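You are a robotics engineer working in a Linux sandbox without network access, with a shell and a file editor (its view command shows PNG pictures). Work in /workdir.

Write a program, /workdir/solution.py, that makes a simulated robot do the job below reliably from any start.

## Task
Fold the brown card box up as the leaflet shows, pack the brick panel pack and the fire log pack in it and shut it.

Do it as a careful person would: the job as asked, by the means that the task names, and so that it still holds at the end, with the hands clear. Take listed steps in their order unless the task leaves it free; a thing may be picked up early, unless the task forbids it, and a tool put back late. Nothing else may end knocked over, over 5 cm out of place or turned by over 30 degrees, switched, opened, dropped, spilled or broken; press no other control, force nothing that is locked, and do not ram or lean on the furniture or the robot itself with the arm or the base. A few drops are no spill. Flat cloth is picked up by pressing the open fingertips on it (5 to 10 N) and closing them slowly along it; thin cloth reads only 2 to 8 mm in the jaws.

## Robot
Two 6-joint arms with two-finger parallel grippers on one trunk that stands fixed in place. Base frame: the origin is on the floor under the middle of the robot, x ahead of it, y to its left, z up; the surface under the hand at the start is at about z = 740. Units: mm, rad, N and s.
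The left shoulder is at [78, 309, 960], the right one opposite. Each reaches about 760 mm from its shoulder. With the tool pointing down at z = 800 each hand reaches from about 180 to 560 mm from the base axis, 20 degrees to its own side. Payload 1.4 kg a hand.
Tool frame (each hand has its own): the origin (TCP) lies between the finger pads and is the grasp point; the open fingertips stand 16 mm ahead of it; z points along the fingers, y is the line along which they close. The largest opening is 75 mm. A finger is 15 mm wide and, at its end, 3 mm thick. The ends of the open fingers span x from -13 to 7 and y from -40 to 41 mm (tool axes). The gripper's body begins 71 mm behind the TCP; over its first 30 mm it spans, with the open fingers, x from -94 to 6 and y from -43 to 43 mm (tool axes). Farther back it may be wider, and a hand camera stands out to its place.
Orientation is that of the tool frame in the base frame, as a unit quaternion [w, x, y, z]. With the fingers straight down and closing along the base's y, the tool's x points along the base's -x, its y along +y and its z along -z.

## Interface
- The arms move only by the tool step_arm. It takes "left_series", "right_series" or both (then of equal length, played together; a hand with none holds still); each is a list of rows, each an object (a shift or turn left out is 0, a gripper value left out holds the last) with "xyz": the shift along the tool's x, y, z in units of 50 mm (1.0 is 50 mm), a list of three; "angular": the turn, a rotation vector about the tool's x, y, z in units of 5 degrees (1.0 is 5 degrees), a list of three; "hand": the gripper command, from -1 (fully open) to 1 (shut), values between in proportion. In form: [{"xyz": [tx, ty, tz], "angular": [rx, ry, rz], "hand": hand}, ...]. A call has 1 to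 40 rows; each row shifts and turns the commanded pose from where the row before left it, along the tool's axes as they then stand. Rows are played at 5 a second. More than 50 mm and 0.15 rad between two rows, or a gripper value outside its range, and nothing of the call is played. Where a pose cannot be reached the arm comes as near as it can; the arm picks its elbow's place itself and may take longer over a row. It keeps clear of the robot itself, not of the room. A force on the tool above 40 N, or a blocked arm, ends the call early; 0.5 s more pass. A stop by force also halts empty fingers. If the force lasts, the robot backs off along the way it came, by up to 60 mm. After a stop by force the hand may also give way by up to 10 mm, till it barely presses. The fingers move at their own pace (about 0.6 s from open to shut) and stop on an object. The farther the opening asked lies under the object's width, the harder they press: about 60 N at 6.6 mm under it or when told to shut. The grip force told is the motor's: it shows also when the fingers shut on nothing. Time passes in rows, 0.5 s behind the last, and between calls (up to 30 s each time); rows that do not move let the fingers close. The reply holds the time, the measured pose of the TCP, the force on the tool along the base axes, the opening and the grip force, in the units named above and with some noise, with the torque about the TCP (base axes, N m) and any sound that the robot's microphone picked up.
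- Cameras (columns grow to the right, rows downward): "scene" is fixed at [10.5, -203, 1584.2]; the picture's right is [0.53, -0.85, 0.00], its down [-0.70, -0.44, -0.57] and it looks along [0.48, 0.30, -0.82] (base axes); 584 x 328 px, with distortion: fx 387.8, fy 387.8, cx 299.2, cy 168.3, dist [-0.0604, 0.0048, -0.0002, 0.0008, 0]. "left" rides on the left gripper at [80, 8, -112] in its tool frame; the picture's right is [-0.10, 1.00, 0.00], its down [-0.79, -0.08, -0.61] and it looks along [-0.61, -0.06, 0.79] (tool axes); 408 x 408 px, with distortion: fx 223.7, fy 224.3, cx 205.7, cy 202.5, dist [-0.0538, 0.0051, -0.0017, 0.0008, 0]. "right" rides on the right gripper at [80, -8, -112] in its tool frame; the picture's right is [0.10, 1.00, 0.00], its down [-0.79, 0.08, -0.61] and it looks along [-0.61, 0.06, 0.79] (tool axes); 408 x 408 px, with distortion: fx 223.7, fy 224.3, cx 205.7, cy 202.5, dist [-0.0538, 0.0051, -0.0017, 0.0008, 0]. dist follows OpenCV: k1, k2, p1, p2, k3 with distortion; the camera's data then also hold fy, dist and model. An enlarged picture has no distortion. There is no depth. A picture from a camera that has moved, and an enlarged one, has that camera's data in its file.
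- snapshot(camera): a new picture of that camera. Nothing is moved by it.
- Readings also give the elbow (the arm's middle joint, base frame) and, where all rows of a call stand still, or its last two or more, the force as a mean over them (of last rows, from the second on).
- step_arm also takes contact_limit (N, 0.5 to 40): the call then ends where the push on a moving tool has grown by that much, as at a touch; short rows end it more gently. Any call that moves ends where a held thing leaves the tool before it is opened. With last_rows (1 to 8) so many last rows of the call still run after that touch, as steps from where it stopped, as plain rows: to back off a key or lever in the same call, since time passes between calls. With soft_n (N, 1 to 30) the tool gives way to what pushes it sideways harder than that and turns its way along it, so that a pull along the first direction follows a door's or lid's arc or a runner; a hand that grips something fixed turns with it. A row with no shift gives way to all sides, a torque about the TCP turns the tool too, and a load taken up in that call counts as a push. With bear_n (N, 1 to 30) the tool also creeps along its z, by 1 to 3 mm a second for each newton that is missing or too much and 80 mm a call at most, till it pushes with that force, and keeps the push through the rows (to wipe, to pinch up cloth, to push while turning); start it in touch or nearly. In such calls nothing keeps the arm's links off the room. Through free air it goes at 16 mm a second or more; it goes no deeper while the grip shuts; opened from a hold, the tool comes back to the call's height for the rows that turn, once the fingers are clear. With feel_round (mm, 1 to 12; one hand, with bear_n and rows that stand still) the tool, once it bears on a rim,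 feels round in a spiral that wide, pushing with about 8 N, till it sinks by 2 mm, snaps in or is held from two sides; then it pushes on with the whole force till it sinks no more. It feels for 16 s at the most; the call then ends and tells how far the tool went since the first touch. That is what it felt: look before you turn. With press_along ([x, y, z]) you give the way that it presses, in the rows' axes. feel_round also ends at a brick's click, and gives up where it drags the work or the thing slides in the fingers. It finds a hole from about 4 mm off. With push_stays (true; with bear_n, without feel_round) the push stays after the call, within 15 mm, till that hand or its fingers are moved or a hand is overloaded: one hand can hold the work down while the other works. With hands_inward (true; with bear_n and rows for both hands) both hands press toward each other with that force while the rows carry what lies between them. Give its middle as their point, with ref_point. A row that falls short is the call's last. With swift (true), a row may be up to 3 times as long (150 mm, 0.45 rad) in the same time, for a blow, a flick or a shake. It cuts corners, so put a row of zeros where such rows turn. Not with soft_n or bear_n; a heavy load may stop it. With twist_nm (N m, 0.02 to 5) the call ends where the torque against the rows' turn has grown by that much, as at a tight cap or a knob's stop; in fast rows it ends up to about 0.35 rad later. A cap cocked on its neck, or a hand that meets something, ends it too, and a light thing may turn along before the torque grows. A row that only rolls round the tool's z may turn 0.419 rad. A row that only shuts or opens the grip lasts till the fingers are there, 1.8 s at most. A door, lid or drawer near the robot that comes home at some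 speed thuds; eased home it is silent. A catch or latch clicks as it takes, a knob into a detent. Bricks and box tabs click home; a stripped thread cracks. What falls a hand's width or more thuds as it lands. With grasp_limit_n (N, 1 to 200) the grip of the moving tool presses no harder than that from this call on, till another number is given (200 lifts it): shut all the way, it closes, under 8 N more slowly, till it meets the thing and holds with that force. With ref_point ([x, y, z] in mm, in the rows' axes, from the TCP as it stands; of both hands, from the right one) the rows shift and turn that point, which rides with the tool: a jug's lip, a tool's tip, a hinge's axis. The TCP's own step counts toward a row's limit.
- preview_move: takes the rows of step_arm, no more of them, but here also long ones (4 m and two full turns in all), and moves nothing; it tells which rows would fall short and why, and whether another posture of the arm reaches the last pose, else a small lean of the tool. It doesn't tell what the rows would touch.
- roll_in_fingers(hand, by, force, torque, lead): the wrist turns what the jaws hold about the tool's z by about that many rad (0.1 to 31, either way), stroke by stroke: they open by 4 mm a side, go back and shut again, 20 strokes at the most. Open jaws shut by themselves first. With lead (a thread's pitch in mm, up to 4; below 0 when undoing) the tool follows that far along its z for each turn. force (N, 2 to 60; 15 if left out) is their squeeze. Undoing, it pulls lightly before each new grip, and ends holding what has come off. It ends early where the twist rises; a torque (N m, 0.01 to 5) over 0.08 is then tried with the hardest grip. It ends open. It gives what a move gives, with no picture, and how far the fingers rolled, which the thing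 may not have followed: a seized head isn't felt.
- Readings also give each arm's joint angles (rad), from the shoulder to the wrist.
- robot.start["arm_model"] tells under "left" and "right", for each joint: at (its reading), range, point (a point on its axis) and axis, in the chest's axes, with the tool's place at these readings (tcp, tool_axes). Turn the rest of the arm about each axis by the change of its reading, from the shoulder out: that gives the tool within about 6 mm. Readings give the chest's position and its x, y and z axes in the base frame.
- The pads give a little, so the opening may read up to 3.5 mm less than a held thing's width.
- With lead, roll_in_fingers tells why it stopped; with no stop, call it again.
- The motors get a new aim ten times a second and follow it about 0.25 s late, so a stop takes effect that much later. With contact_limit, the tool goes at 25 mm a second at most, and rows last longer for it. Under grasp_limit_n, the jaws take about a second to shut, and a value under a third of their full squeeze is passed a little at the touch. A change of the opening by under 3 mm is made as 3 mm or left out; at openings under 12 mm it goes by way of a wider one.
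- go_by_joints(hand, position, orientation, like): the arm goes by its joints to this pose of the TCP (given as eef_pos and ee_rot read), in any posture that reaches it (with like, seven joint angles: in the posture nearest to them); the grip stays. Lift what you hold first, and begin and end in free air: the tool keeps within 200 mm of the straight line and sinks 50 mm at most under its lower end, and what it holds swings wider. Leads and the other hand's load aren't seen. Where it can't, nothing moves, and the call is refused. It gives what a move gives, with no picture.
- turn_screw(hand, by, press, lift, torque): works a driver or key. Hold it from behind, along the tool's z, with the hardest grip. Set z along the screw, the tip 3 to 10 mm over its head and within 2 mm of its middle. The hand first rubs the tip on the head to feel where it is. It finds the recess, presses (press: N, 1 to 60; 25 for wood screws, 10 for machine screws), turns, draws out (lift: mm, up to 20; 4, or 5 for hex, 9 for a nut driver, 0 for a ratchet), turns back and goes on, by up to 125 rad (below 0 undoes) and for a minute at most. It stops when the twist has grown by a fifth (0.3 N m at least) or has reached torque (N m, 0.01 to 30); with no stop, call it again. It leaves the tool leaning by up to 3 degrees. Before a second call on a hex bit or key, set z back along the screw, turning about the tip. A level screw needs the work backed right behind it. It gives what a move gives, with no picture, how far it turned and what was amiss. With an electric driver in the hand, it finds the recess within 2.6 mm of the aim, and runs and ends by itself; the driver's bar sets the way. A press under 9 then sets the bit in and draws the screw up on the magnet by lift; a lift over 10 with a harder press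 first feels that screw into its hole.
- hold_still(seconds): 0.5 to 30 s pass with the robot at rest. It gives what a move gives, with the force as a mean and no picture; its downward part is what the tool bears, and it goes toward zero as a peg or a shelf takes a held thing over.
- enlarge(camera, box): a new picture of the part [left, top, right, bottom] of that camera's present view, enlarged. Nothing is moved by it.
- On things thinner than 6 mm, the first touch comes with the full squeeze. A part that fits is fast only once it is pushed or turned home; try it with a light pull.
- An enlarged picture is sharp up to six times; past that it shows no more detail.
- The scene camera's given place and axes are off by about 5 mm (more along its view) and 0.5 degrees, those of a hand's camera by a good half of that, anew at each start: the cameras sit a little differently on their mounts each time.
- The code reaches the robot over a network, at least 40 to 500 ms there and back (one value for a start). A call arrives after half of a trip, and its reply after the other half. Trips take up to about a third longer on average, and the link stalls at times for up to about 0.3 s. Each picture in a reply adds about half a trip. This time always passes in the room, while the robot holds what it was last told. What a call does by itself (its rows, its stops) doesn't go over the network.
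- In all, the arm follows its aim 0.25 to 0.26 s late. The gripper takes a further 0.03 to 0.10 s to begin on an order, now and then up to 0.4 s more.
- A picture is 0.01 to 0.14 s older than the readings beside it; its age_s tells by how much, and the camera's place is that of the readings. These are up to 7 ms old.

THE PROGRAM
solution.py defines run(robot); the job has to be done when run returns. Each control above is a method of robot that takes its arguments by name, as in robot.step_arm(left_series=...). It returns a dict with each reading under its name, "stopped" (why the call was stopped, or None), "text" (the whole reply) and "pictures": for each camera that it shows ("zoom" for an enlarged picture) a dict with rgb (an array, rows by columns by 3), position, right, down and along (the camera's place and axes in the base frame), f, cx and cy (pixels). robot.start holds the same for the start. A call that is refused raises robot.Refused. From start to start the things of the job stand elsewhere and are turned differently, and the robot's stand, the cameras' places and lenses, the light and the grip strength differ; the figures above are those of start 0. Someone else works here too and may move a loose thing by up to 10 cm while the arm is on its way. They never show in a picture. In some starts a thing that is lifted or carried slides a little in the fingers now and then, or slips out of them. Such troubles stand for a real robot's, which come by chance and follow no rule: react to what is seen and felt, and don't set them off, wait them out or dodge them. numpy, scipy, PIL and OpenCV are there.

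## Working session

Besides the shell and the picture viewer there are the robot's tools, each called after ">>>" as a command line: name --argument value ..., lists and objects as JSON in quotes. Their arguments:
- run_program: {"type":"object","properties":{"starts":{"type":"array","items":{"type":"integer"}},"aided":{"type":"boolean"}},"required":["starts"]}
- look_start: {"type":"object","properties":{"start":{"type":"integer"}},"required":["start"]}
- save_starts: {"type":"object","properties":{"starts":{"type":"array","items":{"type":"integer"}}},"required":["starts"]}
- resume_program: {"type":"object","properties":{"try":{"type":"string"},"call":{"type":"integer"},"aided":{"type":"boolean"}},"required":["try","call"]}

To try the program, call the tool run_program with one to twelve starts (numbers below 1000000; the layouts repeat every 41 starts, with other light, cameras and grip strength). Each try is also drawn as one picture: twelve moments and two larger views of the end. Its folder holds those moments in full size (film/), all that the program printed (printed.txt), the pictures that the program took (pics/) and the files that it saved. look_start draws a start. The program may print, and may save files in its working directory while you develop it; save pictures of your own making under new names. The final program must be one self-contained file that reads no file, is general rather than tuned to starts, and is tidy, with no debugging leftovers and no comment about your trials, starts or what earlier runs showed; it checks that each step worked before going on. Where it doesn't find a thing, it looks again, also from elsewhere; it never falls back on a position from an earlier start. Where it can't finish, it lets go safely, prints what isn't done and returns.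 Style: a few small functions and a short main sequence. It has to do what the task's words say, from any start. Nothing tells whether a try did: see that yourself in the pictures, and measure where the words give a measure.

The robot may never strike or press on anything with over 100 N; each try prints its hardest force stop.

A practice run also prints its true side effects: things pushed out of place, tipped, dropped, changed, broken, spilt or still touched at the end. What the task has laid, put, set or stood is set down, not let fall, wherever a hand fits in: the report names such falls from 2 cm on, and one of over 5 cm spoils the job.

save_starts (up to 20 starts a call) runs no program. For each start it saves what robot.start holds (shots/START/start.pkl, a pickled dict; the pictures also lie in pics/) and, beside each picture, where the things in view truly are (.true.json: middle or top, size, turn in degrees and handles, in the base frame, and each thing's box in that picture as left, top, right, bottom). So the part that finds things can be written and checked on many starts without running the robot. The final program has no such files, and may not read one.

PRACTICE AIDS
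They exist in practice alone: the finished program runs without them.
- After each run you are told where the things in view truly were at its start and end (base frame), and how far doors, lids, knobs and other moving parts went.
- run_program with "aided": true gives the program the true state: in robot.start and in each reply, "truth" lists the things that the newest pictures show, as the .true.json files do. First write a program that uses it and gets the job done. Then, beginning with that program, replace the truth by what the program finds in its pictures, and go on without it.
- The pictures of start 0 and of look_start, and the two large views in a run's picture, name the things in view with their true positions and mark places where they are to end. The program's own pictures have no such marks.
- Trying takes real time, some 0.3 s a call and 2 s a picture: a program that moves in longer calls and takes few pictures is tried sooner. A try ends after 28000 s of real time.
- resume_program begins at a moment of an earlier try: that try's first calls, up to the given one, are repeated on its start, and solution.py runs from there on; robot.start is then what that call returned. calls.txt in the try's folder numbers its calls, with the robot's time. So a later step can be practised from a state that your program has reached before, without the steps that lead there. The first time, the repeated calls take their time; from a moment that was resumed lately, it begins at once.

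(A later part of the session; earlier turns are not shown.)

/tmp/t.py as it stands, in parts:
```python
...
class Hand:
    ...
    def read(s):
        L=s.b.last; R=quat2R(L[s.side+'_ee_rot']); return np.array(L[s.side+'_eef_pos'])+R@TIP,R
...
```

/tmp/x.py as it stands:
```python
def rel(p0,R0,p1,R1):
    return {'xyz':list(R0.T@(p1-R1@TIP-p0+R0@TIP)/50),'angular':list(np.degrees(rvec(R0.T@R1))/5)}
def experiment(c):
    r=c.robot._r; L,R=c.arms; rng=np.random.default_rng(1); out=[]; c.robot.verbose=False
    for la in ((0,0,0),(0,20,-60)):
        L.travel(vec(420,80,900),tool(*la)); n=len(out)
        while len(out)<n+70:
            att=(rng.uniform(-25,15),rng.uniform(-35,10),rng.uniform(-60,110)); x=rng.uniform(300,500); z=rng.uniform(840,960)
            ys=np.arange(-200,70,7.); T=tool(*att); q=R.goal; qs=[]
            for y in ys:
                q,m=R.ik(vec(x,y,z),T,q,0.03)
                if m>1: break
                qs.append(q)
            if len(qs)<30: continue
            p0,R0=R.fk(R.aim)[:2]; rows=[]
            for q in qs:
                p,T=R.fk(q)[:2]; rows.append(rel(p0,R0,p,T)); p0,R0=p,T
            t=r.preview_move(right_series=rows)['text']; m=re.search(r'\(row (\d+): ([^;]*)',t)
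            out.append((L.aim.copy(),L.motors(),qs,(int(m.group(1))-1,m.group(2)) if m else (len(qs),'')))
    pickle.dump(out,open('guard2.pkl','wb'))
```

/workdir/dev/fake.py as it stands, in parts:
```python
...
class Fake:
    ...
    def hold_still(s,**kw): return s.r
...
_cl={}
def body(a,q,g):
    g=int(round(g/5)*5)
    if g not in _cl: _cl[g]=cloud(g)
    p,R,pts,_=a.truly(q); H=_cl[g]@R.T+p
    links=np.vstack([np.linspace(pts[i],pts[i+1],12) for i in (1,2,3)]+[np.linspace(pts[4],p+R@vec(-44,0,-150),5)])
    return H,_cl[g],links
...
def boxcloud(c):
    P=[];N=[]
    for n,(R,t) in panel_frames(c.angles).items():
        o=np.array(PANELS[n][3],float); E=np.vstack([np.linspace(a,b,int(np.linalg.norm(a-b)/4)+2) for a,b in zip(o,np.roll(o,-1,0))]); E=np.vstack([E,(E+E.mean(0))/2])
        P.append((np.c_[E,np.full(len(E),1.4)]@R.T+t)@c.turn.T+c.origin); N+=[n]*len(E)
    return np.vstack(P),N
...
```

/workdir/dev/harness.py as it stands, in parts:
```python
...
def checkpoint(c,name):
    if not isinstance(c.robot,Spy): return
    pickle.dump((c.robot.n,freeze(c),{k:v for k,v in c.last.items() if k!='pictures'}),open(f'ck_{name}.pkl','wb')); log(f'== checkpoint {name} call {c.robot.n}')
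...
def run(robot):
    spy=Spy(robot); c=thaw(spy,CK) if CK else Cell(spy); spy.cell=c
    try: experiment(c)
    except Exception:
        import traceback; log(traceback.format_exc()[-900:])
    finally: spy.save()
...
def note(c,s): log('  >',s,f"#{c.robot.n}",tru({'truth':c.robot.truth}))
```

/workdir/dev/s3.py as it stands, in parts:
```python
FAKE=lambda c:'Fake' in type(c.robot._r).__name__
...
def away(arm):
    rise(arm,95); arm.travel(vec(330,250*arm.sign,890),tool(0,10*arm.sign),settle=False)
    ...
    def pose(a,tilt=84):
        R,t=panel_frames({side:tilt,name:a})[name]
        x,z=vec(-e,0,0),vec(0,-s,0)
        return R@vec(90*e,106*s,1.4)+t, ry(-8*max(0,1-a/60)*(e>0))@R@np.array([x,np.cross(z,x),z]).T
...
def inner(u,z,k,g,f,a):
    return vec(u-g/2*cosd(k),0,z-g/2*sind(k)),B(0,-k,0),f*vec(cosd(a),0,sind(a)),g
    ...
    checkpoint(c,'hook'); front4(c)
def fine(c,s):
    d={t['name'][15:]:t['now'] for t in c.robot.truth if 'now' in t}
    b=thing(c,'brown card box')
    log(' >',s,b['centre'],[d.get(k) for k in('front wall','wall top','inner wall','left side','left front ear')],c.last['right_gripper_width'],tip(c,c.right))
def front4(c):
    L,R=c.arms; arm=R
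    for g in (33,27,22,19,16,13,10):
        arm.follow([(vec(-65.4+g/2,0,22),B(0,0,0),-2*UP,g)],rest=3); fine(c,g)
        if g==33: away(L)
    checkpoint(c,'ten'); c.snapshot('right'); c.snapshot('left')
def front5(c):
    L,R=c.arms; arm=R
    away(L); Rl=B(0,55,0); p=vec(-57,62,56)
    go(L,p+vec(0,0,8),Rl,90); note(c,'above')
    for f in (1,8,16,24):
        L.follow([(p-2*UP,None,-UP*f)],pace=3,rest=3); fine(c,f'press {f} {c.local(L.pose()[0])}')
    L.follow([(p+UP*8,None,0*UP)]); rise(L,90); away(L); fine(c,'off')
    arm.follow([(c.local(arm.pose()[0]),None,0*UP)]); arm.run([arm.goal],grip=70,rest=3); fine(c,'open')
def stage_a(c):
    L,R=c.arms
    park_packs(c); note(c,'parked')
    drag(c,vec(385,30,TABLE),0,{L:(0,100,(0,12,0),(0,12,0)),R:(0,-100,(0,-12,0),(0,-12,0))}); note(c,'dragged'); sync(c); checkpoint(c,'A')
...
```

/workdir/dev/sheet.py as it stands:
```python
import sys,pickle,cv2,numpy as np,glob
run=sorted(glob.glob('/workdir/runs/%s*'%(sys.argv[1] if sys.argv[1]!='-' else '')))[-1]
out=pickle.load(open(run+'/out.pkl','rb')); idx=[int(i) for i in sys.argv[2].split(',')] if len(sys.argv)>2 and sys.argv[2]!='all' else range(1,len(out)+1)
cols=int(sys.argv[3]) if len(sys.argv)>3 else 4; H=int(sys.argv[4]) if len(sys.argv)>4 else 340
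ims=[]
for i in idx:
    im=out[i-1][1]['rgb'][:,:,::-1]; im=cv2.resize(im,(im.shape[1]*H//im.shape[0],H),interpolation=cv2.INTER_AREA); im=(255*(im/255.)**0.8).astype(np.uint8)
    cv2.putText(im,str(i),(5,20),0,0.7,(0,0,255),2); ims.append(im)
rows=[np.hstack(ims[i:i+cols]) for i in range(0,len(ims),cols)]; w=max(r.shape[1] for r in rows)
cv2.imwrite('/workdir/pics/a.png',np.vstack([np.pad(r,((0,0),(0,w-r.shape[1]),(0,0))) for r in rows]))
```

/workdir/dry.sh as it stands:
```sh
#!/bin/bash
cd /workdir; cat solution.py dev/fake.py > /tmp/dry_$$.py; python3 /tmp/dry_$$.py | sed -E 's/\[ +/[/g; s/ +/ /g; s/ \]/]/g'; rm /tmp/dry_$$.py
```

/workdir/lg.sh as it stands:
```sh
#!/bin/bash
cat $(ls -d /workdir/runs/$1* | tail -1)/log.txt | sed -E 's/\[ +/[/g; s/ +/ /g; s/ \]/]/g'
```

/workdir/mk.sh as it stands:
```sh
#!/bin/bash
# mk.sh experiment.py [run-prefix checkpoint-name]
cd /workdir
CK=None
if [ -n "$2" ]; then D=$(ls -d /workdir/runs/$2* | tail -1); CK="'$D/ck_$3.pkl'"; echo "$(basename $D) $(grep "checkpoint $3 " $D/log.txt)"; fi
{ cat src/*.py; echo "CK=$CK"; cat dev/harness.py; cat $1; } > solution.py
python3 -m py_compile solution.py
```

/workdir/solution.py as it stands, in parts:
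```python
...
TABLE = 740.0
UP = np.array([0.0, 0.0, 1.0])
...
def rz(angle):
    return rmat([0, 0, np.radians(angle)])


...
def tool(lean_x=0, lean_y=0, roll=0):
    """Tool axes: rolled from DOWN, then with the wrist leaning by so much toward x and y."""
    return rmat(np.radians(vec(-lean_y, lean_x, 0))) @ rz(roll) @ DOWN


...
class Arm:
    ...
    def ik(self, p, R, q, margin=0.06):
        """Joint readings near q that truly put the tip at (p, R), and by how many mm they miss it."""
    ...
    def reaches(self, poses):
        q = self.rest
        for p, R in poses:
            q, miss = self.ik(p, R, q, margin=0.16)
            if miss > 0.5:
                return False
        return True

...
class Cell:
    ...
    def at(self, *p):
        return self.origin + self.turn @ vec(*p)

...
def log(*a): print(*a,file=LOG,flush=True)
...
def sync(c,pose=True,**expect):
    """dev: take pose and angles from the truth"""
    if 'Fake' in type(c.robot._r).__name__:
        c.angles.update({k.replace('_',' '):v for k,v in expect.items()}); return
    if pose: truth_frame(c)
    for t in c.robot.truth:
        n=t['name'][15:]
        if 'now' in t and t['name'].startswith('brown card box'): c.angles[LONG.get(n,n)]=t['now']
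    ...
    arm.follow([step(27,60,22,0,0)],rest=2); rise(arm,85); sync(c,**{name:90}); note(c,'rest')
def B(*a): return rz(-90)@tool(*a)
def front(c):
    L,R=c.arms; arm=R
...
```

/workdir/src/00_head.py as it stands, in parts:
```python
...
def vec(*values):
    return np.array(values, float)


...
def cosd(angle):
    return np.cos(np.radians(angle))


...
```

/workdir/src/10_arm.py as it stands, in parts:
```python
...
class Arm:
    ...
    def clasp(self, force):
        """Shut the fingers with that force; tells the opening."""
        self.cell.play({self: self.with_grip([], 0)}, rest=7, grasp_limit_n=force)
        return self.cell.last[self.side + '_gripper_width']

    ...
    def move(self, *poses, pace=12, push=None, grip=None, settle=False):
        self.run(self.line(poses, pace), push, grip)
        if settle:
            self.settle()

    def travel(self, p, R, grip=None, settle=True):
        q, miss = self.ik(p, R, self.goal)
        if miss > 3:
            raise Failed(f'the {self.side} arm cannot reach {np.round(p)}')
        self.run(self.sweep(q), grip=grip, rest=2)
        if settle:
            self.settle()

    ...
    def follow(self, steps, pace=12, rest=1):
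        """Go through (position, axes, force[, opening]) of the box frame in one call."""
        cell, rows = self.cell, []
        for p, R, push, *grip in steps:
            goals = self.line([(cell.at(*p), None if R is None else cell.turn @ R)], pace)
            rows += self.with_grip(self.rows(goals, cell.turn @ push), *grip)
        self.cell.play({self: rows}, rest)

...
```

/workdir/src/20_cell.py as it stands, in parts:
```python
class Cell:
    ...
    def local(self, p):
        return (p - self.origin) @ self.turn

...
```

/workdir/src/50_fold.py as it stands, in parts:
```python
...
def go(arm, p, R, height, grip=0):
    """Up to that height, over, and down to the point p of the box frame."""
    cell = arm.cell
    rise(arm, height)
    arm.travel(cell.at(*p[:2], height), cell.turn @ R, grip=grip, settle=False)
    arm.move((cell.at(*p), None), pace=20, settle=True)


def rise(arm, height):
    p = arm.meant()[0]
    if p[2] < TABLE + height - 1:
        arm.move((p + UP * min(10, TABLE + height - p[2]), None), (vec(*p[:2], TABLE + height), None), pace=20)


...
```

>>> resume_program --try "032_start0" --call 260 --aided true

```text
start 0: the program ran to its end; ended at 567 s after 2 calls; force stops 0; side effects: order box front is still touched; order box inner is still touched; picture: runs/033_start0/film.png
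truly, at the start (base frame, mm): brown card box middle [400.0, 26.0, 741.0], turned -66.0 degrees; brick panel pack middle [437.0, -188.0, 748.0], turned -82.0 degrees; brown card box inside top [402.0, 27.0, 743.0], turned -66.0 degrees; fire log pack middle [567.0, -209.0, 748.0], turned -74.0 degrees; brass tie rod middle [555.0, -309.0, 836.0], turned 90.0 degrees; brown card box right front ear middle [359.0, -103.0, 741.0], turned to -0.0 degrees (shut 90.0, open 0.0); brown card box right side middle [441.0, -67.0, 741.0], turned to -0.0 degrees (shut 90.0, open 0.0); stair tread middle [532.0, -420.0, 773.0], turned 96.0 degrees; brown card box inner wall middle [265.0, -32.0, 741.0], turned to -0.0 degrees (shut 90.0, open 0.0); brown card box wall top middle [292.0, -21.0, 741.0], turned to -0.0 degrees (shut 90.0, open 0.0); stair tread middle [653.0, -307.0, 773.0], turned 84.0 degrees; brown card box front wall middle [318.0, -10.0, 741.0], turned to -0.0 degrees (shut 90.0, open 0.0); brown card box right back ear middle [523.0, -31.0, 741.0], turned to 0.0 degrees (shut 90.0, open 0.0); brown card box left back ear middle [441.0, 156.0, 741.0], turned to 0.0 degrees (shut 90.0, open 0.0); brown card box left lid wing middle [526.0, 181.0, 741.0], turned to 0.0 degrees (shut 90.0, open 0.0); brown card box back wall middle [483.0, 62.0, 741.0], turned to -0.0 degrees (shut 90.0, open 0.0)
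truly, at the end (base frame, mm): brown card box middle [376.0, -63.0, 741.0], turned -1.0 degrees; brick panel pack middle [343.0, -398.0, 748.0], turned 180.0 degrees; brown card box inside top [376.0, -62.0, 743.0], turned -1.0 degrees; fire log pack middle [567.0, -209.0, 748.0], turned -74.0 degrees; brown card box inner wall middle [375.0, -106.0, 775.0], turned to 68.7 degrees (shut 90.0, open 0.0); brown card box wall top middle [375.0, -124.0, 794.0], turned to 73.2 degrees (shut 90.0, open 0.0); brown card box front wall middle [375.0, -128.0, 767.0], turned to 89.8 degrees (shut 90.0, open 0.0); brown card box left side middle [298.0, -62.0, 767.0], turned to 87.7 degrees (shut 90.0, open 0.0); brown card box left front ear middle [327.0, -122.0, 768.0], turned to 92.1 degrees (shut 90.0, open 0.0); brown card box left back ear middle [327.0, 1.0, 768.0], turned to 83.4 degrees (shut 90.0, open 0.0); brown card box right front ear middle [423.0, -124.0, 768.0], turned to 92.1 degrees (shut 90.0, open 0.0); brown card box back wall middle [377.0, 26.0, 742.0], turned to 0.0 degrees (shut 90.0, open 0.0); brown card box right side middle [453.0, -64.0, 767.0], turned to 87.7 degrees (shut 90.0, open 0.0); brown card box right back ear middle [426.0, -1.0, 768.0], turned to 85.2 degrees (shut 90.0, open 0.0); brown card box lid middle [378.0, 111.0, 742.0], turned to -0.0 degrees (shut 90.0, open 0.0); brown card box left lid wing middle [287.0, 115.0, 742.0], turned to 0.1 degrees (shut 90.0, open 0.0)
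truly, parts that move: brown card box right front ear turns from 90 (shut) to 0 (open) degrees: -0 at the start, -0 to 107.3 on the way, 92.1 at the end; brown card box right side turns from 90 (shut) to 0 (open) degrees: -0 at the start, -0 to 90.8 on the way, 87.7 at the end; brown card box inner wall turns from 90 (shut) to 0 (open) degrees: -0 at the start, -0 to 73.2 on the way, 68.7 at the end; brown card box wall top turns from 90 (shut) to 0 (open) degrees: -0 at the start, -0 to 77.3 on the way, 73.2 at the end; brown card box front wall turns from 90 (shut) to 0 (open) degrees: -0 at the start, -0 to 92.9 on the way, 89.8 at the end; brown card box right back ear turns from 90 (shut) to 0 (open) degrees: 0 at the start, 0 to 85.2 on the way, 85.2 at the end; brown card box left back ear turns from 90 (shut) to 0 (open) degrees: 0 at the start, 0 to 83.4 on the way, 83.4 at the end; brown card box left lid wing turns from 90 (shut) to 0 (open) degrees: 0 at the start, 0 to 0.1 on the way, 0.1 at the end
```

```bash
cd /workdir && ./lg.sh 033 | sed -E 's/ LB=[0-9]+//; s/ RB=[0-9]+//'; python3 dev/sheet.py 033 all 2 500
```

```text
 > 33 [376.0, -63.0, 741.0] [89.8, 73.1, 68.7, 87.7, 92.1] 32.9 [-34.1 22.9]
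#262 567s L[9.7 35.6 5.7] e[4.7 3.6 -89.3] box(376,-63,741;89) FW=90 IW=69 LF=92 LS=88 RF=92 RS=88 WT=73 left hand out of reach, approached as far as the arm can: row 3 (row 3: the arm would meet the other arm; short by 14.0 mm and 0.035 rad)

 ~~~~^^^
 File "solution.py", line 705, in away
 rise(arm,95); arm.travel(vec(330,250*arm.sign,890),tool(0,10*arm.sign),settle=False)
 ~~~~^^^^^^^^
 File "solution.py", line 557, in rise
 arm.move((p + UP * min(10, TABLE + height - p[2]), None), (vec(*p[:2], TABLE + height), None), pace=20)
 ~~~~~~~~^^^^^^^^^^^^^^^^^^^^^^^^^^^^^^^^^^^^^^^^^^^^^^^^^^^^^^^^^^^^^^^^^^^^^^^^^^^^^^^^^^^^^^^^^^^^^^^
 File "solution.py", line 313, in move
 self.run(self.line(poses, pace), push, grip)
 ~~~~~~~~^^^^^^^^^^^^^^^^^^^^^^^^^^^^^^^^^^^^
 File "solution.py", line 280, in run
 self.cell.play({self: self.with_grip(self.rows(goals, push), grip)}, rest)
 ~~~~~~~~~~~~~~^^^^^^^^^^^^^^^^^^^^^^^^^^^^^^^^^^^^^^^^^^^^^^^^^^^^^^^^^^^^
 File "solution.py", line 380, in play
 raise Failed('a move was stopped: ' + stop)
<run_path>.Failed: a move was stopped: out of reach
Traceback (most recent call last):
  File "/workdir/dev/sheet.py", line 9, in <module>
    rows=[np.hstack(ims[i:i+cols]) for i in range(0,len(ims),cols)]; w=max(r.shape[1] for r in rows)
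                                                                       ~~~^^^^^^^^^^^^^^^^^^^^^^^^^^
ValueError: max() iterable argument is empty
```

```bash
cd /workdir && python3 - <<'E'
s=open('dev/s3.py').read()
s=s.replace("""    for g in (33,27,22,19,16,13,10):""","""    arm.follow([inner(-42,26,12,40,2,-100)],rest=2); fine(c,'x'); away(L)
    for g in (33,27,22,19,16,13,10):""").replace("        if g==33: away(L)\n","")
open('dev/s3.py','w').write(s)
E
./mk.sh dev/s3.py 032 hook
```

```text
032_start0 == checkpoint hook call 260
```

>>> resume_program --try "032_start0" --call 260 --aided true

```text
start 0: the program ran to its end; ended at 585 s after 14 calls; force stops 0; side effects: order box front is still touched; order box inner is still touched; picture: runs/034_start0/film.png
truly, at the start (base frame, mm): brown card box middle [400.0, 26.0, 741.0], turned -66.0 degrees; brick panel pack middle [437.0, -188.0, 748.0], turned -82.0 degrees; brown card box inside top [402.0, 27.0, 743.0], turned -66.0 degrees; fire log pack middle [567.0, -209.0, 748.0], turned -74.0 degrees; brass tie rod middle [555.0, -309.0, 836.0], turned 90.0 degrees; brown card box right front ear middle [359.0, -103.0, 741.0], turned to -0.0 degrees (shut 90.0, open 0.0); brown card box right side middle [441.0, -67.0, 741.0], turned to -0.0 degrees (shut 90.0, open 0.0); stair tread middle [532.0, -420.0, 773.0], turned 96.0 degrees; brown card box inner wall middle [265.0, -32.0, 741.0], turned to -0.0 degrees (shut 90.0, open 0.0); brown card box wall top middle [292.0, -21.0, 741.0], turned to -0.0 degrees (shut 90.0, open 0.0); stair tread middle [653.0, -307.0, 773.0], turned 84.0 degrees; brown card box front wall middle [318.0, -10.0, 741.0], turned to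 -0.0 degrees (shut 90.0, open 0.0); brown card box right back ear middle [523.0, -31.0, 741.0], turned to 0.0 degrees (shut 90.0, open 0.0); brown card box left back ear middle [441.0, 156.0, 741.0], turned to 0.0 degrees (shut 90.0, open 0.0); brown card box left lid wing middle [526.0, 181.0, 741.0], turned to 0.0 degrees (shut 90.0, open 0.0); brown card box back wall middle [483.0, 62.0, 741.0], turned to -0.0 degrees (shut 90.0, open 0.0)
truly, at the end (base frame, mm): brown card box middle [383.0, -61.0, 742.0], turned -1.0 degrees; brick panel pack middle [343.0, -398.0, 748.0], turned 180.0 degrees; brown card box inside top [383.0, -60.0, 743.0], turned -1.0 degrees; fire log pack middle [567.0, -209.0, 748.0], turned -74.0 degrees; brown card box inner wall middle [381.0, -119.0, 769.0], turned to 107.5 degrees (shut 90.0, open 0.0); brown card box front wall middle [381.0, -125.0, 767.0], turned to 90.0 degrees (shut 90.0, open 0.0); brown card box wall top middle [381.0, -122.0, 794.0], turned to 72.7 degrees (shut 90.0, open 0.0); brown card box left front ear middle [333.0, -121.0, 768.0], turned to 89.6 degrees (shut 90.0, open 0.0); brown card box right front ear middle [429.0, -123.0, 768.0], turned to 89.6 degrees (shut 90.0, open 0.0); brown card box left side middle [305.0, -59.0, 767.0], turned to 88.5 degrees (shut 90.0, open 0.0); brown card box right side middle [460.0, -63.0, 767.0], turned to 88.5 degrees (shut 90.0, open 0.0); brown card box left back ear middle [335.0, 4.0, 768.0], turned to 83.2 degrees (shut 90.0, open 0.0); brown card box right back ear middle [433.0, 1.0, 768.0], turned to 84.9 degrees (shut 90.0, open 0.0); brown card box back wall middle [385.0, 28.0, 742.0], turned to -0.2 degrees (shut 90.0, open 0.0); brown card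 box lid flap middle [389.0, 193.0, 742.0], turned to 0.0 degrees (shut 90.0, open 0.0); brown card box left lid wing middle [296.0, 118.0, 742.0], turned to 0.1 degrees (shut 90.0, open 0.0)
truly, parts that move: brown card box right front ear turns from 90 (shut) to 0 (open) degrees: -0 at the start, -0 to 89.6 on the way, 89.6 at the end; brown card box right side turns from 90 (shut) to 0 (open) degrees: -0 at the start, -0 to 89.2 on the way, 88.5 at the end; brown card box inner wall turns from 90 (shut) to 0 (open) degrees: -0 at the start, -0 to 107.5 on the way, 107.5 at the end; brown card box wall top turns from 90 (shut) to 0 (open) degrees: -0 at the start, -0 to 82.4 on the way, 72.7 at the end; brown card box front wall turns from 90 (shut) to 0 (open) degrees: -0 at the start, -0 to 90 on the way, 90 at the end; brown card box right back ear turns from 90 (shut) to 0 (open) degrees: 0 at the start, 0 to 85.2 on the way, 84.9 at the end; brown card box left back ear turns from 90 (shut) to 0 (open) degrees: 0 at the start, 0 to 83.4 on the way, 83.2 at the end; brown card box left lid wing turns from 90 (shut) to 0 (open) degrees: 0 at the start, 0 to 0.1 on the way, 0.1 at the end
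```

```bash
cd /workdir && ./lg.sh 034 | sed -E 's/ LB=[0-9]+//; s/ RB=[0-9]+//' | cut -c1-250 | head -14; python3 dev/sheet.py 034 all 2 500
```

```text
 > x [376.0, -63.0, 741.0] [86.7, 75.0, 65.9, 88.8, 89.4] 40.2 [-38.8 27.6]
 > 33 [378.0, -59.0, 741.0] [87.7, 76.9, 67.2, 88.0, 89.4] 33.9 [-29.9 21.6]
#265 576s R[-48.5 -0.5 21.] e[3.4 -0.5 -1.] w26.6 box(378,-58,742;89) FW=88 IW=73 LF=89 LS=88 RS=88 WT=79 stopped in row 4 (right hand): the held thing left the tool; the commanded pose is now the measured one
 > 27 [380.0, -60.0, 741.0] [88.1, 79.0, 73.4, 88.2, 89.4] 26.6 [-37.7 21.]
 > 22 [380.0, -59.0, 742.0] [88.5, 81.5, 79.7, 88.5, 89.5] 20.6 [-42.3 21.]
 > 19 [381.0, -59.0, 742.0] [88.7, 82.4, 83.1, 88.6, 89.6] 17.8 [-45.4 21.]
 > 16 [381.0, -59.0, 742.0] [88.9, 78.5, 90.2, 88.5, 89.5] 15.7 [-47.5 21.]
 > 13 [382.0, -60.0, 742.0] [89.2, 73.8, 98.2, 88.2, 89.7] 13.6 [-49.6 21.4]
#271 584s R[-59. -4.8 20.8] e[1.4 -4.8 -1.2] w8.4 box(382,-61,742;89) FW=90 IW=108 LF=90 LS=88 RS=88 WT=73 stopped in row 4 (right hand): the held thing left the tool; the commanded pose is now the measured one
 > 10 [382.0, -61.0, 742.0] [90.0, 72.7, 107.5, 88.5, 89.6] 8.4 [-55.3 20.3]
== checkpoint ten call 272
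```

View /workdir/pics/a.png

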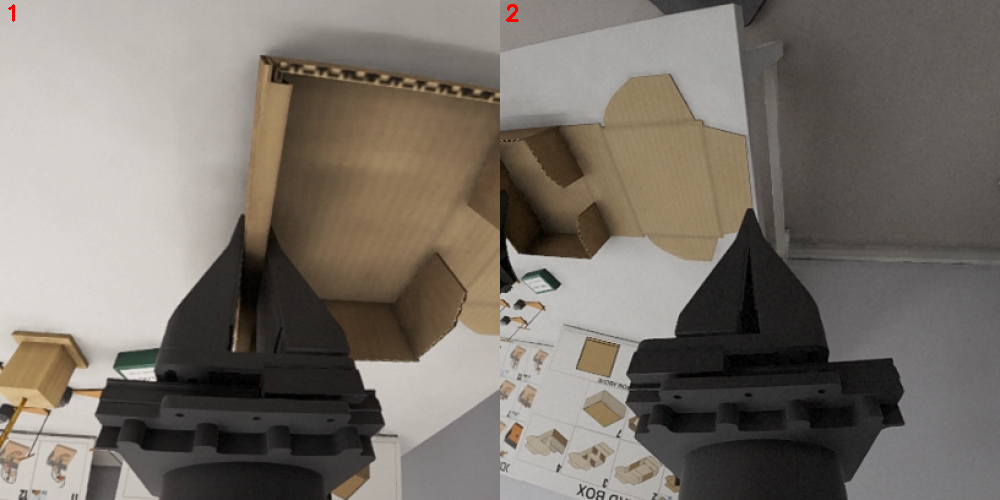

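```bash
cd /workdir && cat > dev/h2.py <<'E'
def experiment(c):
    L,R=c.arms; sync(c); c.angles.update({'front':90,'top':75,'inner':105,'left side':88,'right side':88,'left front ear':90,'right front ear':90})
    P=boxcloud(c)[0]; tB=cKDTree(P); out=[]
    for vr,kr in ((0,0),(-45,0),(45,0),(45,-10),(-45,-10)):
        q=R.ik(c.at(-60.5,vr,22),c.turn@B(0,kr,0),R.goal)[0]; H,_,Lk=body(R,q,10); tH=cKDTree(H); tL=cKDTree(Lk); best=[]
        for v in (-65,-40,40,65):
          for lx in range(-50,51,10):
            for ly in range(0,71,10):
              for r in range(-90,91,30):
                if np.hypot(lx,ly)>66: continue
                A=c.turn@B(lx,ly,r); p=c.at(-58,v,56); Hl=_cl[10][::4]@A.T+p
                d=tH.query(Hl,distance_upper_bound=60)[0].min()
                if d<24: continue
                hi=_cl[10][::4,2]<-20
                if Hl[hi,2].min()<TABLE+60: continue
                best.append((np.hypot(lx,ly)-0.5*min(d,40),v,lx,ly,r,d))
        best.sort(); n=0
        for sc,v,lx,ly,r,d in best:
            A=c.turn@B(lx,ly,r); p=c.at(-58,v,56)
            if not L.reaches([(p,A),(p+UP*40,A)]): continue
            ql=L.ik(p,A,L.rest)[0]; Hl,_,Ll=body(L,ql,0); dl=min(tL.query(Hl)[0].min()-36,tH.query(Ll)[0].min()-36,tL.query(Ll)[0].min()-72)
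            if dl<22: continue
            log(vr,kr,':',v,(lx,ly,r),round(d),round(dl)); n+=1
            if n>=3: break
E
./mk.sh dev/h2.py 034 ten >/dev/null; cat src/*.py > /tmp/x.py; python3 - <<'E'
s=open('/workdir/solution.py').read()
s=s.replace("def experiment(c):","def B(*a): return rz(-90)@tool(*a)\ndef experiment(c):")
open('/workdir/solution.py','w').write(s)
E
./dry.sh
```

```text
-45 0 : 65 (-50, 0, -90) 34 49
-45 0 : 65 (-50, 10, -90) 34 64
-45 0 : 65 (-50, 20, -90) 33 85
-45 -10 : 65 (-50, 0, -90) 34 56
-45 -10 : 65 (-50, 10, -90) 34 71
-45 -10 : 65 (-50, 20, -90) 36 85
```

```bash
cd /workdir && python3 - <<'E'
s=open('dev/s3.py').read()
a=s.index("def front4(c):"); b=s.index("def stage_a(")
s=s[:a]+'''def front4(c):
    L,R=c.arms; arm=R
    arm.follow([inner(-42,26,12,40,2,-100)],rest=2); fine(c,'x'); away(L)
    for g in (33,22,16):
        arm.follow([(vec(-65.4+g/2,0,22),B(0,0,0),-2*UP,g)],rest=3); fine(c,g)
    arm.follow([(vec(-60.5,-20,24),B(0,0,0),0*UP,13)],rest=3); arm.clasp(10); fine(c,'pinch'); sync(c)
    checkpoint(c,'ten'); front5(c)
def front5(c):
    L,R=c.arms; arm=R
    v=c.local(R.pose()[0])[1]; log(v)
    Rl=B(-58,25,-90); p=vec(-57,68,57)
    go(L,p+vec(0,0,8),Rl,90); note(c,'above')
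    for f in (1,6,12,18,24):
        L.follow([(p-2*UP,None,-UP*f)],pace=3,rest=3); fine(c,f'press {f} {c.local(L.pose()[0])}')
    L.follow([(p+UP*8,None,0*UP)]); rise(L,90); away(L); fine(c,'off')
    arm.follow([(c.local(arm.pose()[0]),None,0*UP)]); arm.run([arm.goal],grip=70,rest=3); fine(c,'open')
'''+s[b:]
open('dev/s3.py','w').write(s)
E
sed -i "s/^def fine(c,s):/def fine(c,s):\n    if FAKE(c): return note(c,s)/" dev/s3.py; ./mk.sh dev/s3.py 034 ten; ./dry.sh
```

```text
034_start0 == checkpoint ten call 272
-4.759010246749702
 > above {'hands': -6, 'left-guard': 3}
 > press 1 [-56.2 66.9 55.1] {'hands': 3, 'left-guard': 1}
 > press 6 [-56.4 66.8 55.2] {'hands': 5, 'left-guard': 1}
 > press 12 [-56.4 66.8 55.2] {'hands': 5, 'left-guard': 1}
 > press 18 [-56.4 66.8 55.2] {'hands': 5, 'left-guard': 1}
 > press 24 [-56.4 66.8 55.2] {'hands': 5, 'left-guard': 1}
 > off {'hands': -4, 'left-guard': 3}
 > open {'right-inner': 9}
```

```bash
cd /workdir && python3 - <<'E'
s=open('dev/s3.py').read()
a=s.index("def front4(c):"); b=s.index("def front5(")
s=s[:a]+'''def front4(c):
    L,R=c.arms; arm=R
    x=inner(-42,28,12,40,2,-100); arm.follow([(x[0]+vec(0,-45,0),x[1],vec(0,-5,-1),40)],rest=2); fine(c,'x'); away(L)
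    for g in (33,22,16):
        arm.follow([(vec(-65.4+g/2,-45,28),B(0,0,0),-1*UP,g)],rest=3); fine(c,g)
    arm.follow([(vec(-60.5,-45,28),B(0,0,0),0*UP,13)],rest=3); arm.clasp(12); fine(c,'pinch')
    arm.follow([(vec(-60.5,-70,28),B(0,0,0),0*UP)],rest=3)
    if FAKE(c): c.origin=c.at(0,-25,0)
    sync(c); checkpoint(c,'ten'); front5(c)
'''+s[b:]
s=s.replace("Rl=B(-58,25,-90)","Rl=B(-52,15,-90)")
open('dev/s3.py','w').write(s)
E
./mk.sh dev/s3.py 032 hook; ./dry.sh
```

```text
032_start0 == checkpoint hook call 260
 > x {'hands': 29, 'left-right back ear': 7}
 > 33 {'hands': 29}
 > 22 {}
 > 16 {}
 > pinch {}
== checkpoint ten call 269
-44.73669199258819
 > above {'hands': 0}
 > press 1 [-56.1 66.9 55.1] {}
 > press 6 [-56.3 66.8 55.2] {}
 > press 12 [-56.3 66.8 55.2] {}
 > press 18 [-56.3 66.8 55.2] {}
 > press 24 [-56.3 66.8 55.2] {}
 > off {'hands': 0}
 > open {}
```

```bash
cd /workdir && python3 - <<'E'
s=open('dev/s3.py').read()
s=s.replace("go(L,p+vec(0,0,8),Rl,90); note(c,'above')","L.travel(c.at(*p+vec(120,0,60)),c.turn@Rl,grip=0); L.move((c.at(*p+vec(0,5,20)),None),(c.at(*p+vec(0,0,8)),None),settle=True); note(c,'above')")
s=s.replace("L.follow([(p+UP*8,None,0*UP)]); rise(L,90); away(L); fine(c,'off')","L.follow([(p+UP*12,None,0*UP),(p+vec(120,0,60),None,0*UP)]); away(L); fine(c,'off')")
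open('dev/s3.py','w').write(s)
E
./mk.sh dev/s3.py 032 hook; ./dry.sh | grep -v '{}'
```

```text
032_start0 == checkpoint hook call 260
 > x {'hands': 29, 'left-right back ear': 7}
 > 33 {'hands': 29}
== checkpoint ten call 269
-44.73669199258819
```

>>> resume_program --try "032_start0" --call 260 --aided true

```text
start 0: the program ran to its end; ended at 606 s after 22 calls; force stops 0; side effects: order box front is still touched; order box roll is still touched; order box inner is still touched; order box right side is still touched; picture: runs/035_start0/film.png
truly, at the start (base frame, mm): brown card box middle [400.0, 26.0, 741.0], turned -66.0 degrees; brick panel pack middle [437.0, -188.0, 748.0], turned -82.0 degrees; brown card box inside top [402.0, 27.0, 743.0], turned -66.0 degrees; fire log pack middle [567.0, -209.0, 748.0], turned -74.0 degrees; brass tie rod middle [555.0, -309.0, 836.0], turned 90.0 degrees; brown card box right front ear middle [359.0, -103.0, 741.0], turned to -0.0 degrees (shut 90.0, open 0.0); brown card box right side middle [441.0, -67.0, 741.0], turned to -0.0 degrees (shut 90.0, open 0.0); stair tread middle [532.0, -420.0, 773.0], turned 96.0 degrees; brown card box inner wall middle [265.0, -32.0, 741.0], turned to -0.0 degrees (shut 90.0, open 0.0); brown card box wall top middle [292.0, -21.0, 741.0], turned to -0.0 degrees (shut 90.0, open 0.0); stair tread middle [653.0, -307.0, 773.0], turned 84.0 degrees; brown card box front wall middle [318.0, -10.0, 741.0], turned to -0.0 degrees (shut 90.0, open 0.0); brown card box right back ear middle [523.0, -31.0, 741.0], turned to 0.0 degrees (shut 90.0, open 0.0); brown card box left back ear middle [441.0, 156.0, 741.0], turned to 0.0 degrees (shut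 90.0, open 0.0); brown card box left lid wing middle [526.0, 181.0, 741.0], turned to 0.0 degrees (shut 90.0, open 0.0); brown card box back wall middle [483.0, 62.0, 741.0], turned to -0.0 degrees (shut 90.0, open 0.0)
truly, at the end (base frame, mm): brown card box middle [391.0, -65.0, 741.0], turned -1.0 degrees; brick panel pack middle [343.0, -398.0, 748.0], turned 180.0 degrees; brown card box inside top [391.0, -63.0, 743.0], turned -1.0 degrees; fire log pack middle [567.0, -209.0, 748.0], turned -74.0 degrees; brown card box wall top middle [390.0, -125.0, 794.0], turned to 62.4 degrees (shut 90.0, open 0.0); brown card box inner wall middle [390.0, -122.0, 770.0], turned to 117.2 degrees (shut 90.0, open 0.0); brown card box front wall middle [390.0, -129.0, 767.0], turned to 90.5 degrees (shut 90.0, open 0.0); brown card box right side middle [469.0, -66.0, 767.0], turned to 88.0 degrees (shut 90.0, open 0.0); brown card box left side middle [314.0, -63.0, 767.0], turned to 88.2 degrees (shut 90.0, open 0.0); brown card box right back ear middle [441.0, -2.0, 768.0], turned to 84.9 degrees (shut 90.0, open 0.0); brown card box left back ear middle [343.0, 0.0, 768.0], turned to 83.2 degrees (shut 90.0, open 0.0); brown card box back wall middle [393.0, 25.0, 741.0], turned to -0.0 degrees (shut 90.0, open 0.0); brass tie rod middle [555.0, -309.0, 836.0], turned 90.0 degrees; brown card box left lid wing middle [303.0, 114.0, 742.0], turned to 0.1 degrees (shut 90.0, open 0.0); brown card box right lid wing middle [485.0, 111.0, 742.0], turned to 0.4 degrees (shut 90.0, open 0.0); brown card box lid middle [394.0, 110.0, 742.0], turned to 0.0 degrees (shut 90.0, open 0.0)
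truly, parts that move: brown card box right front ear turns from 90 (shut) to 0 (open) degrees: -0 at the start, -0 to -0 on the way, -0 at the end; brown card box right side turns from 90 (shut) to 0 (open) degrees: -0 at the start, -0 to 89.2 on the way, 88 at the end; brown card box inner wall turns from 90 (shut) to 0 (open) degrees: -0 at the start, -0 to 117.2 on the way, 117.2 at the end; brown card box wall top turns from 90 (shut) to 0 (open) degrees: -0 at the start, -0 to 77.3 on the way, 62.4 at the end; brown card box front wall turns from 90 (shut) to 0 (open) degrees: -0 at the start, -0 to 90.5 on the way, 90.5 at the end; brown card box right back ear turns from 90 (shut) to 0 (open) degrees: 0 at the start, 0 to 85.2 on the way, 84.9 at the end; brown card box left back ear turns from 90 (shut) to 0 (open) degrees: 0 at the start, 0 to 83.4 on the way, 83.2 at the end; brown card box left lid wing turns from 90 (shut) to 0 (open) degrees: 0 at the start, 0 to 0.1 on the way, 0.1 at the end
```

```bash
cd /workdir && ./lg.sh 035 | sed -E 's/ LB=[0-9]+//; s/ RB=[0-9]+//' | cut -c1-250 | head -24
```

```text
 > x [376.0, -63.0, 741.0] [81.6, 61.4, 63.7, 88.9, 89.0] 40.2 [-32.8 37.9]
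 > 33 [369.0, -56.0, 742.0] [87.1, 68.4, 65.4, 86.8, 89.3] 33.2 [-29.3 32.1]
#265 576s R[-48. -50.7 32.4] e[6.4 -5.8 4.4] w21.0 box(369,-55,742;88) FW=90 IW=79 LF=92 LS=88 RS=88 WT=71 stopped in row 4 (right hand): the held thing left the tool; the commanded pose is now the measured one
 > 22 [369.0, -56.0, 742.0] [89.3, 71.8, 78.8, 87.7, 91.0] 21.0 [-39.9 32.2]
 > 16 [369.0, -57.0, 742.0] [89.5, 72.5, 88.4, 88.0, 90.8] 16.4 [-45. 32.]
 > pinch [370.0, -60.0, 742.0] [90.3, 69.0, 108.4, 88.2, 90.5] 9.8 [-53.5 32.5]
== checkpoint ten call 270
-59.165851244868065
 > above #280 box(389,-64,745;89 tilt2) BW=1 FW=90 IW=112 LF=90 LS=88 RS=88 WT=68
 > press 1 [-62.4 65.3 63.2] [390.0, -65.0, 744.0] [90.5, 66.5, 113.4, 88.2, 90.0] 8.8 [-58.6 32.6]
#282 606s L[-61.2 66.6 58.7] e[-4.2 -1.4 3.7] box(391,-65,742;89) FW=90 IW=117 LF=90 LS=88 RS=88 WT=62 left hand out of reach, approached as far as the arm can: row 1 (row 1: the arm would meet the robot's body; short by 15.0 mm and 0.052 rad)
Traceback (most recent call last):
 File "solution.py", line 687, in run
 try: experiment(c)
 ~~~~~~~~~~^^^
 File "solution.py", line 827, in experiment
 for f in stages[CK.split('ck_')[1][:-4]]: f(c)
 ~^^^
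 File "solution.py", line 796, in front4
 sync(c); checkpoint(c,'ten'); front5(c)
 ~~~~~~^^^
 File "solution.py", line 803, in front5
 L.follow([(p-2*UP,None,-UP*f)],pace=3,rest=3); fine(c,f'press {f} {c.local(L.pose()[0])}')
 ~~~~~~~~^^^^^^^^^^^^^^^^^^^^^^^^^^^^^^^^^^^^^
```

```bash
cd /workdir && python3 - <<'E'
s=open('dev/s3.py').read()
a=s.index("def front4(c):"); b=s.index("def stage_a(")
s=s[:a]+'''def front4(c):
    L,R=c.arms; arm=R
    arm.follow([inner(-42,26,12,40,2,-100)],rest=2); fine(c,'x'); away(L)
    def at(g,k,z): return vec(-65.4-(53-z)*np.tan(np.radians(k))+g/2/cosd(k),0,z),B(0,k,0)
    arm.follow([(*at(32,5,24),-2*UP,32),(*at(24,10,24),-2*UP,24)],rest=3); fine(c,24); checkpoint(c,'ten'); front5(c)
def front5(c):
    L,R=c.arms; arm=R
    def at(g,k,z): return vec(-65.4-(53-z)*np.tan(np.radians(k))+g/2/cosd(k),0,z),B(0,k,0)
    arm.follow([(*at(17,10,24),-2*UP)],rest=1)
    for N in (3,5,7,10):
        arm.clasp(N); c.last=c.robot.hold_still(seconds=1); fine(c,f'pinch {N}')
    for f,z in ((5,22),(10,20),(14,18)):
        arm.follow([(*at(14,10,z),-f*UP)],rest=3); fine(c,f'down {f}')
    arm.follow([(c.local(arm.pose()[0]),None,0*UP)],rest=2); fine(c,'eased'); arm.run([arm.goal],grip=70,rest=3); fine(c,'open')
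'''+s[b:]
open('dev/s3.py','w').write(s)
E
./mk.sh dev/s3.py 032 hook; ./dry.sh | grep -v '{}'
```

```text
032_start0 == checkpoint hook call 260
 > x {'hands': 29, 'left-right back ear': 7}
 > 24 {'right-inner': 9}
== checkpoint ten call 264
 > pinch 3 {'right-inner': 9}
 > down 10 {'right-inner': 11}
 > down 14 {'right-inner': 9}
 > eased {'right-inner': 9}
 > open {'right-inner': 1}
```

>>> resume_program --try "032_start0" --call 260 --aided true

```text
start 0: the program ran to its end; ended at 600 s after 18 calls; force stops 0; side effects: order box roll is still touched; picture: runs/036_start0/film.png
truly, at the start (base frame, mm): brown card box middle [400.0, 26.0, 741.0], turned -66.0 degrees; brick panel pack middle [437.0, -188.0, 748.0], turned -82.0 degrees; brown card box inside top [402.0, 27.0, 743.0], turned -66.0 degrees; fire log pack middle [567.0, -209.0, 748.0], turned -74.0 degrees; brass tie rod middle [555.0, -309.0, 836.0], turned 90.0 degrees; brown card box right front ear middle [359.0, -103.0, 741.0], turned to -0.0 degrees (shut 90.0, open 0.0); brown card box right side middle [441.0, -67.0, 741.0], turned to -0.0 degrees (shut 90.0, open 0.0); stair tread middle [532.0, -420.0, 773.0], turned 96.0 degrees; brown card box inner wall middle [265.0, -32.0, 741.0], turned to -0.0 degrees (shut 90.0, open 0.0); brown card box wall top middle [292.0, -21.0, 741.0], turned to -0.0 degrees (shut 90.0, open 0.0); stair tread middle [653.0, -307.0, 773.0], turned 84.0 degrees; brown card box front wall middle [318.0, -10.0, 741.0], turned to -0.0 degrees (shut 90.0, open 0.0); brown card box right back ear middle [523.0, -31.0, 741.0], turned to 0.0 degrees (shut 90.0, open 0.0); brown card box left back ear middle [441.0, 156.0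, 741.0], turned to 0.0 degrees (shut 90.0, open 0.0); brown card box left lid wing middle [526.0, 181.0, 741.0], turned to 0.0 degrees (shut 90.0, open 0.0); brown card box back wall middle [483.0, 62.0, 741.0], turned to -0.0 degrees (shut 90.0, open 0.0)
truly, at the end (base frame, mm): brown card box middle [382.0, -57.0, 742.0], turned -1.0 degrees; brick panel pack middle [343.0, -398.0, 748.0], turned 180.0 degrees; brown card box inside top [382.0, -55.0, 743.0], turned -1.0 degrees; fire log pack middle [567.0, -209.0, 748.0], turned -74.0 degrees; brown card box inner wall middle [381.0, -124.0, 796.0], turned to 62.7 degrees (shut 90.0, open 0.0); brown card box front wall middle [381.0, -135.0, 763.0], turned to 56.0 degrees (shut 90.0, open 0.0); brown card box wall top middle [381.0, -149.0, 787.0], turned to 47.7 degrees (shut 90.0, open 0.0); brown card box left front ear middle [330.0, -118.0, 771.0], turned to 87.7 degrees (shut 90.0, open 0.0); brown card box left side middle [302.0, -56.0, 767.0], turned to 82.2 degrees (shut 90.0, open 0.0); brown card box right side middle [462.0, -58.0, 767.0], turned to 82.2 degrees (shut 90.0, open 0.0); brown card box left back ear middle [330.0, 8.0, 771.0], turned to 83.2 degrees (shut 90.0, open 0.0); brown card box right back ear middle [434.0, 6.0, 771.0], turned to 84.9 degrees (shut 90.0, open 0.0); brown card box back wall middle [383.0, 33.0, 742.0], turned to -0.0 degrees (shut 90.0, open 0.0); brown card box lid flap middle [384.0, 197.0, 742.0], turned to 0.0 degrees (shut 90.0, open 0.0); brown card box left lid wing middle [293.0, 121.0, 742.0], turned to 0.1 degrees (shut 90.0, open 0.0); brown card box lid middle [383.0, 117.0, 741.0], turned to 0.0 degrees (shut 90.0, open 0.0)
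truly, parts that move: brown card box right front ear turns from 90 (shut) to 0 (open) degrees: -0 at the start, -0 to -0 on the way, -0 at the end; brown card box right side turns from 90 (shut) to 0 (open) degrees: -0 at the start, -0 to 89.2 on the way, 82.2 at the end; brown card box inner wall turns from 90 (shut) to 0 (open) degrees: -0 at the start, -0 to 113.9 on the way, 62.7 at the end; brown card box wall top turns from 90 (shut) to 0 (open) degrees: -0 at the start, -0 to 84.6 on the way, 47.7 at the end; brown card box front wall turns from 90 (shut) to 0 (open) degrees: -0 at the start, -0 to 90.5 on the way, 56 at the end; brown card box right back ear turns from 90 (shut) to 0 (open) degrees: 0 at the start, 0 to 85.2 on the way, 84.9 at the end; brown card box left back ear turns from 90 (shut) to 0 (open) degrees: 0 at the start, 0 to 83.4 on the way, 83.2 at the end; brown card box left lid wing turns from 90 (shut) to 0 (open) degrees: 0 at the start, 0 to 0.1 on the way, 0.1 at the end
```

```bash
cd /workdir && ./lg.sh 036 | sed -E 's/ LB=[0-9]+//; s/ RB=[0-9]+//' | cut -c1-250 | head -24
```

```text
 > x [376.0, -63.0, 741.0] [86.7, 74.9, 65.9, 88.8, 89.4] 40.2 [-39.1 27.5]
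 > 24 [378.0, -59.0, 742.0] [90.4, 84.5, 78.3, 88.8, 91.7] 22.8 [-42.6 19.6]
== checkpoint ten call 264
 > pinch 3 [379.0, -61.0, 742.0] [90.4, 84.6, 78.3, 88.9, 91.7] 22.8 [-44.3 20.3]
 > pinch 5 [379.0, -61.0, 742.0] [90.5, 76.9, 90.2, 88.4, 91.6] 19.9 [-47.3 20.4]
 > pinch 7 [379.0, -61.0, 742.0] [90.5, 76.9, 90.2, 88.4, 91.6] 19.6 [-47.6 20.8]
 > pinch 10 [380.0, -59.0, 745.0] [90.5, 65.9, 113.9, 88.4, 90.0] 10.1 [-51.6 27.6]
 > down 5 [380.0, -59.0, 741.0] [90.5, 72.1, 108.1, 88.4, 90.0] 11.5 [-53.5 19.]
 > down 10 [380.0, -59.0, 741.0] [90.5, 72.1, 108.0, 88.4, 90.0] 11.5 [-53.8 18.4]
 > down 14 [380.0, -59.0, 741.0] [90.5, 72.6, 107.5, 88.5, 90.0] 11.5 [-54. 17.5]
 > eased [382.0, -57.0, 743.0] [90.5, 72.5, 107.7, 88.5, 90.0] 11.2 [-50.9 22.]
 > open [382.0, -57.0, 742.0] [56.0, 47.7, 62.7, 82.2, 87.7] 70.0 [-21.2 18.4]
```

```bash
cd /workdir && python3 - <<'E'
import json,glob,numpy as np,collections
D=collections.defaultdict(list);S={}
for n in range(20):
    T={}
    for f in glob.glob(f'shots/{n}/pics/*.true.json'):
        t=json.load(open(f)); t=t if isinstance(t,list) else t['things']
        for x in t: T[x['name']]=x
    if 'brown card box' not in T: continue
    b=T['brown card box']; a=np.radians(b['yaw']+90)
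    for k,x in T.items():
        if k.startswith('brown card box') and 'centre' in x:
            d=np.array(x['centre'])-b['centre']; D[k].append([d[0]*np.cos(a)+d[1]*np.sin(a),-d[0]*np.sin(a)+d[1]*np.cos(a)]); S[k]={i:j for i,j in x.items() if i not in('name','centre','box','yaw')}
for k in D: print(k[15:],len(D[k]),np.round(np.mean(D[k],0),2),S[k].get('size'))
print(S['brown card box inner wall'])
E
```

```text
 20 [0. 0.] [153.0, 128.0, 3.0]
right front ear 11 [ -89.86 -102.23] None
right side 12 [-1.0000e-02 -1.0211e+02] None
inner wall 14 [-147.16    0.15] None
wall top 15 [-1.1849e+02 -6.0000e-02] None
front wall 15 [-8.978e+01  1.000e-02] None
right back ear 9 [  89.36 -102.08] None
left back ear 13 [ 89.32 101.92] None
left lid wing 7 [177.57  90.58] None
back wall 14 [ 8.995e+01 -7.000e-02] None
left side 19 [8.0000e-02 1.0211e+02] None
left front ear 19 [-89.91 101.88] None
lid 6 [174.25  -0.31] None
right lid wing 1 [177.64 -91.13] None
{'handles': [[290.0, 58.0, 741.0]], 'moves': 'turns', 'axis': [-0.55, 0.84, 0.0], 'pivot': [325.0, 81.0, 741.0], 'now': -0.0, 'shut_open': [90.0, 0.0]}
```

```bash
cd /workdir && python3 - <<'E'
import json,glob,numpy as np,collections
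D=collections.defaultdict(list)
for n in range(20):
    T={}
    for f in glob.glob(f'shots/{n}/pics/*.true.json'):
        t=json.load(open(f)); t=t if isinstance(t,list) else t['things']
        for x in t: T[x['name']]=x
    b=T['brown card box']; a=np.radians(b['yaw']+90)
    for k,x in T.items():
        if 'pivot' in x and k.startswith('brown'):
            r=[]
            for p in (x['pivot'],x['handles'][0]):
                d=np.array(p)-b['centre']; r+=[d[0]*np.cos(a)+d[1]*np.sin(a),-d[0]*np.sin(a)+d[1]*np.cos(a),p[2]]
            D[k].append(r)
np.set_printoptions(suppress=True)
for k in D: print(k[15:],len(D[k]),np.round(np.mean(D[k],0),2))
E
python3 - <<'E'
import pickle,glob,cv2,numpy as np
for r in ('015','014','013'):
    for d in glob.glob(f'/workdir/runs/{r}*'):
        o=pickle.load(open(d+'/out.pkl','rb')); print(d,len(o),[x[0] for x in o])
E
```

```text
/workdir/runs/015_start0 12 ['left', 'left', 'left', 'left', 'left', 'left', 'right', 'right', 'right', 'right', 'right', 'scene']
/workdir/runs/014_start0 2 ['right', 'left']
/workdir/runs/013_start0 1 ['right']Traceback (most recent call last):
  File "<stdin>", line 12, in <module>
KeyError: 'handles'
```

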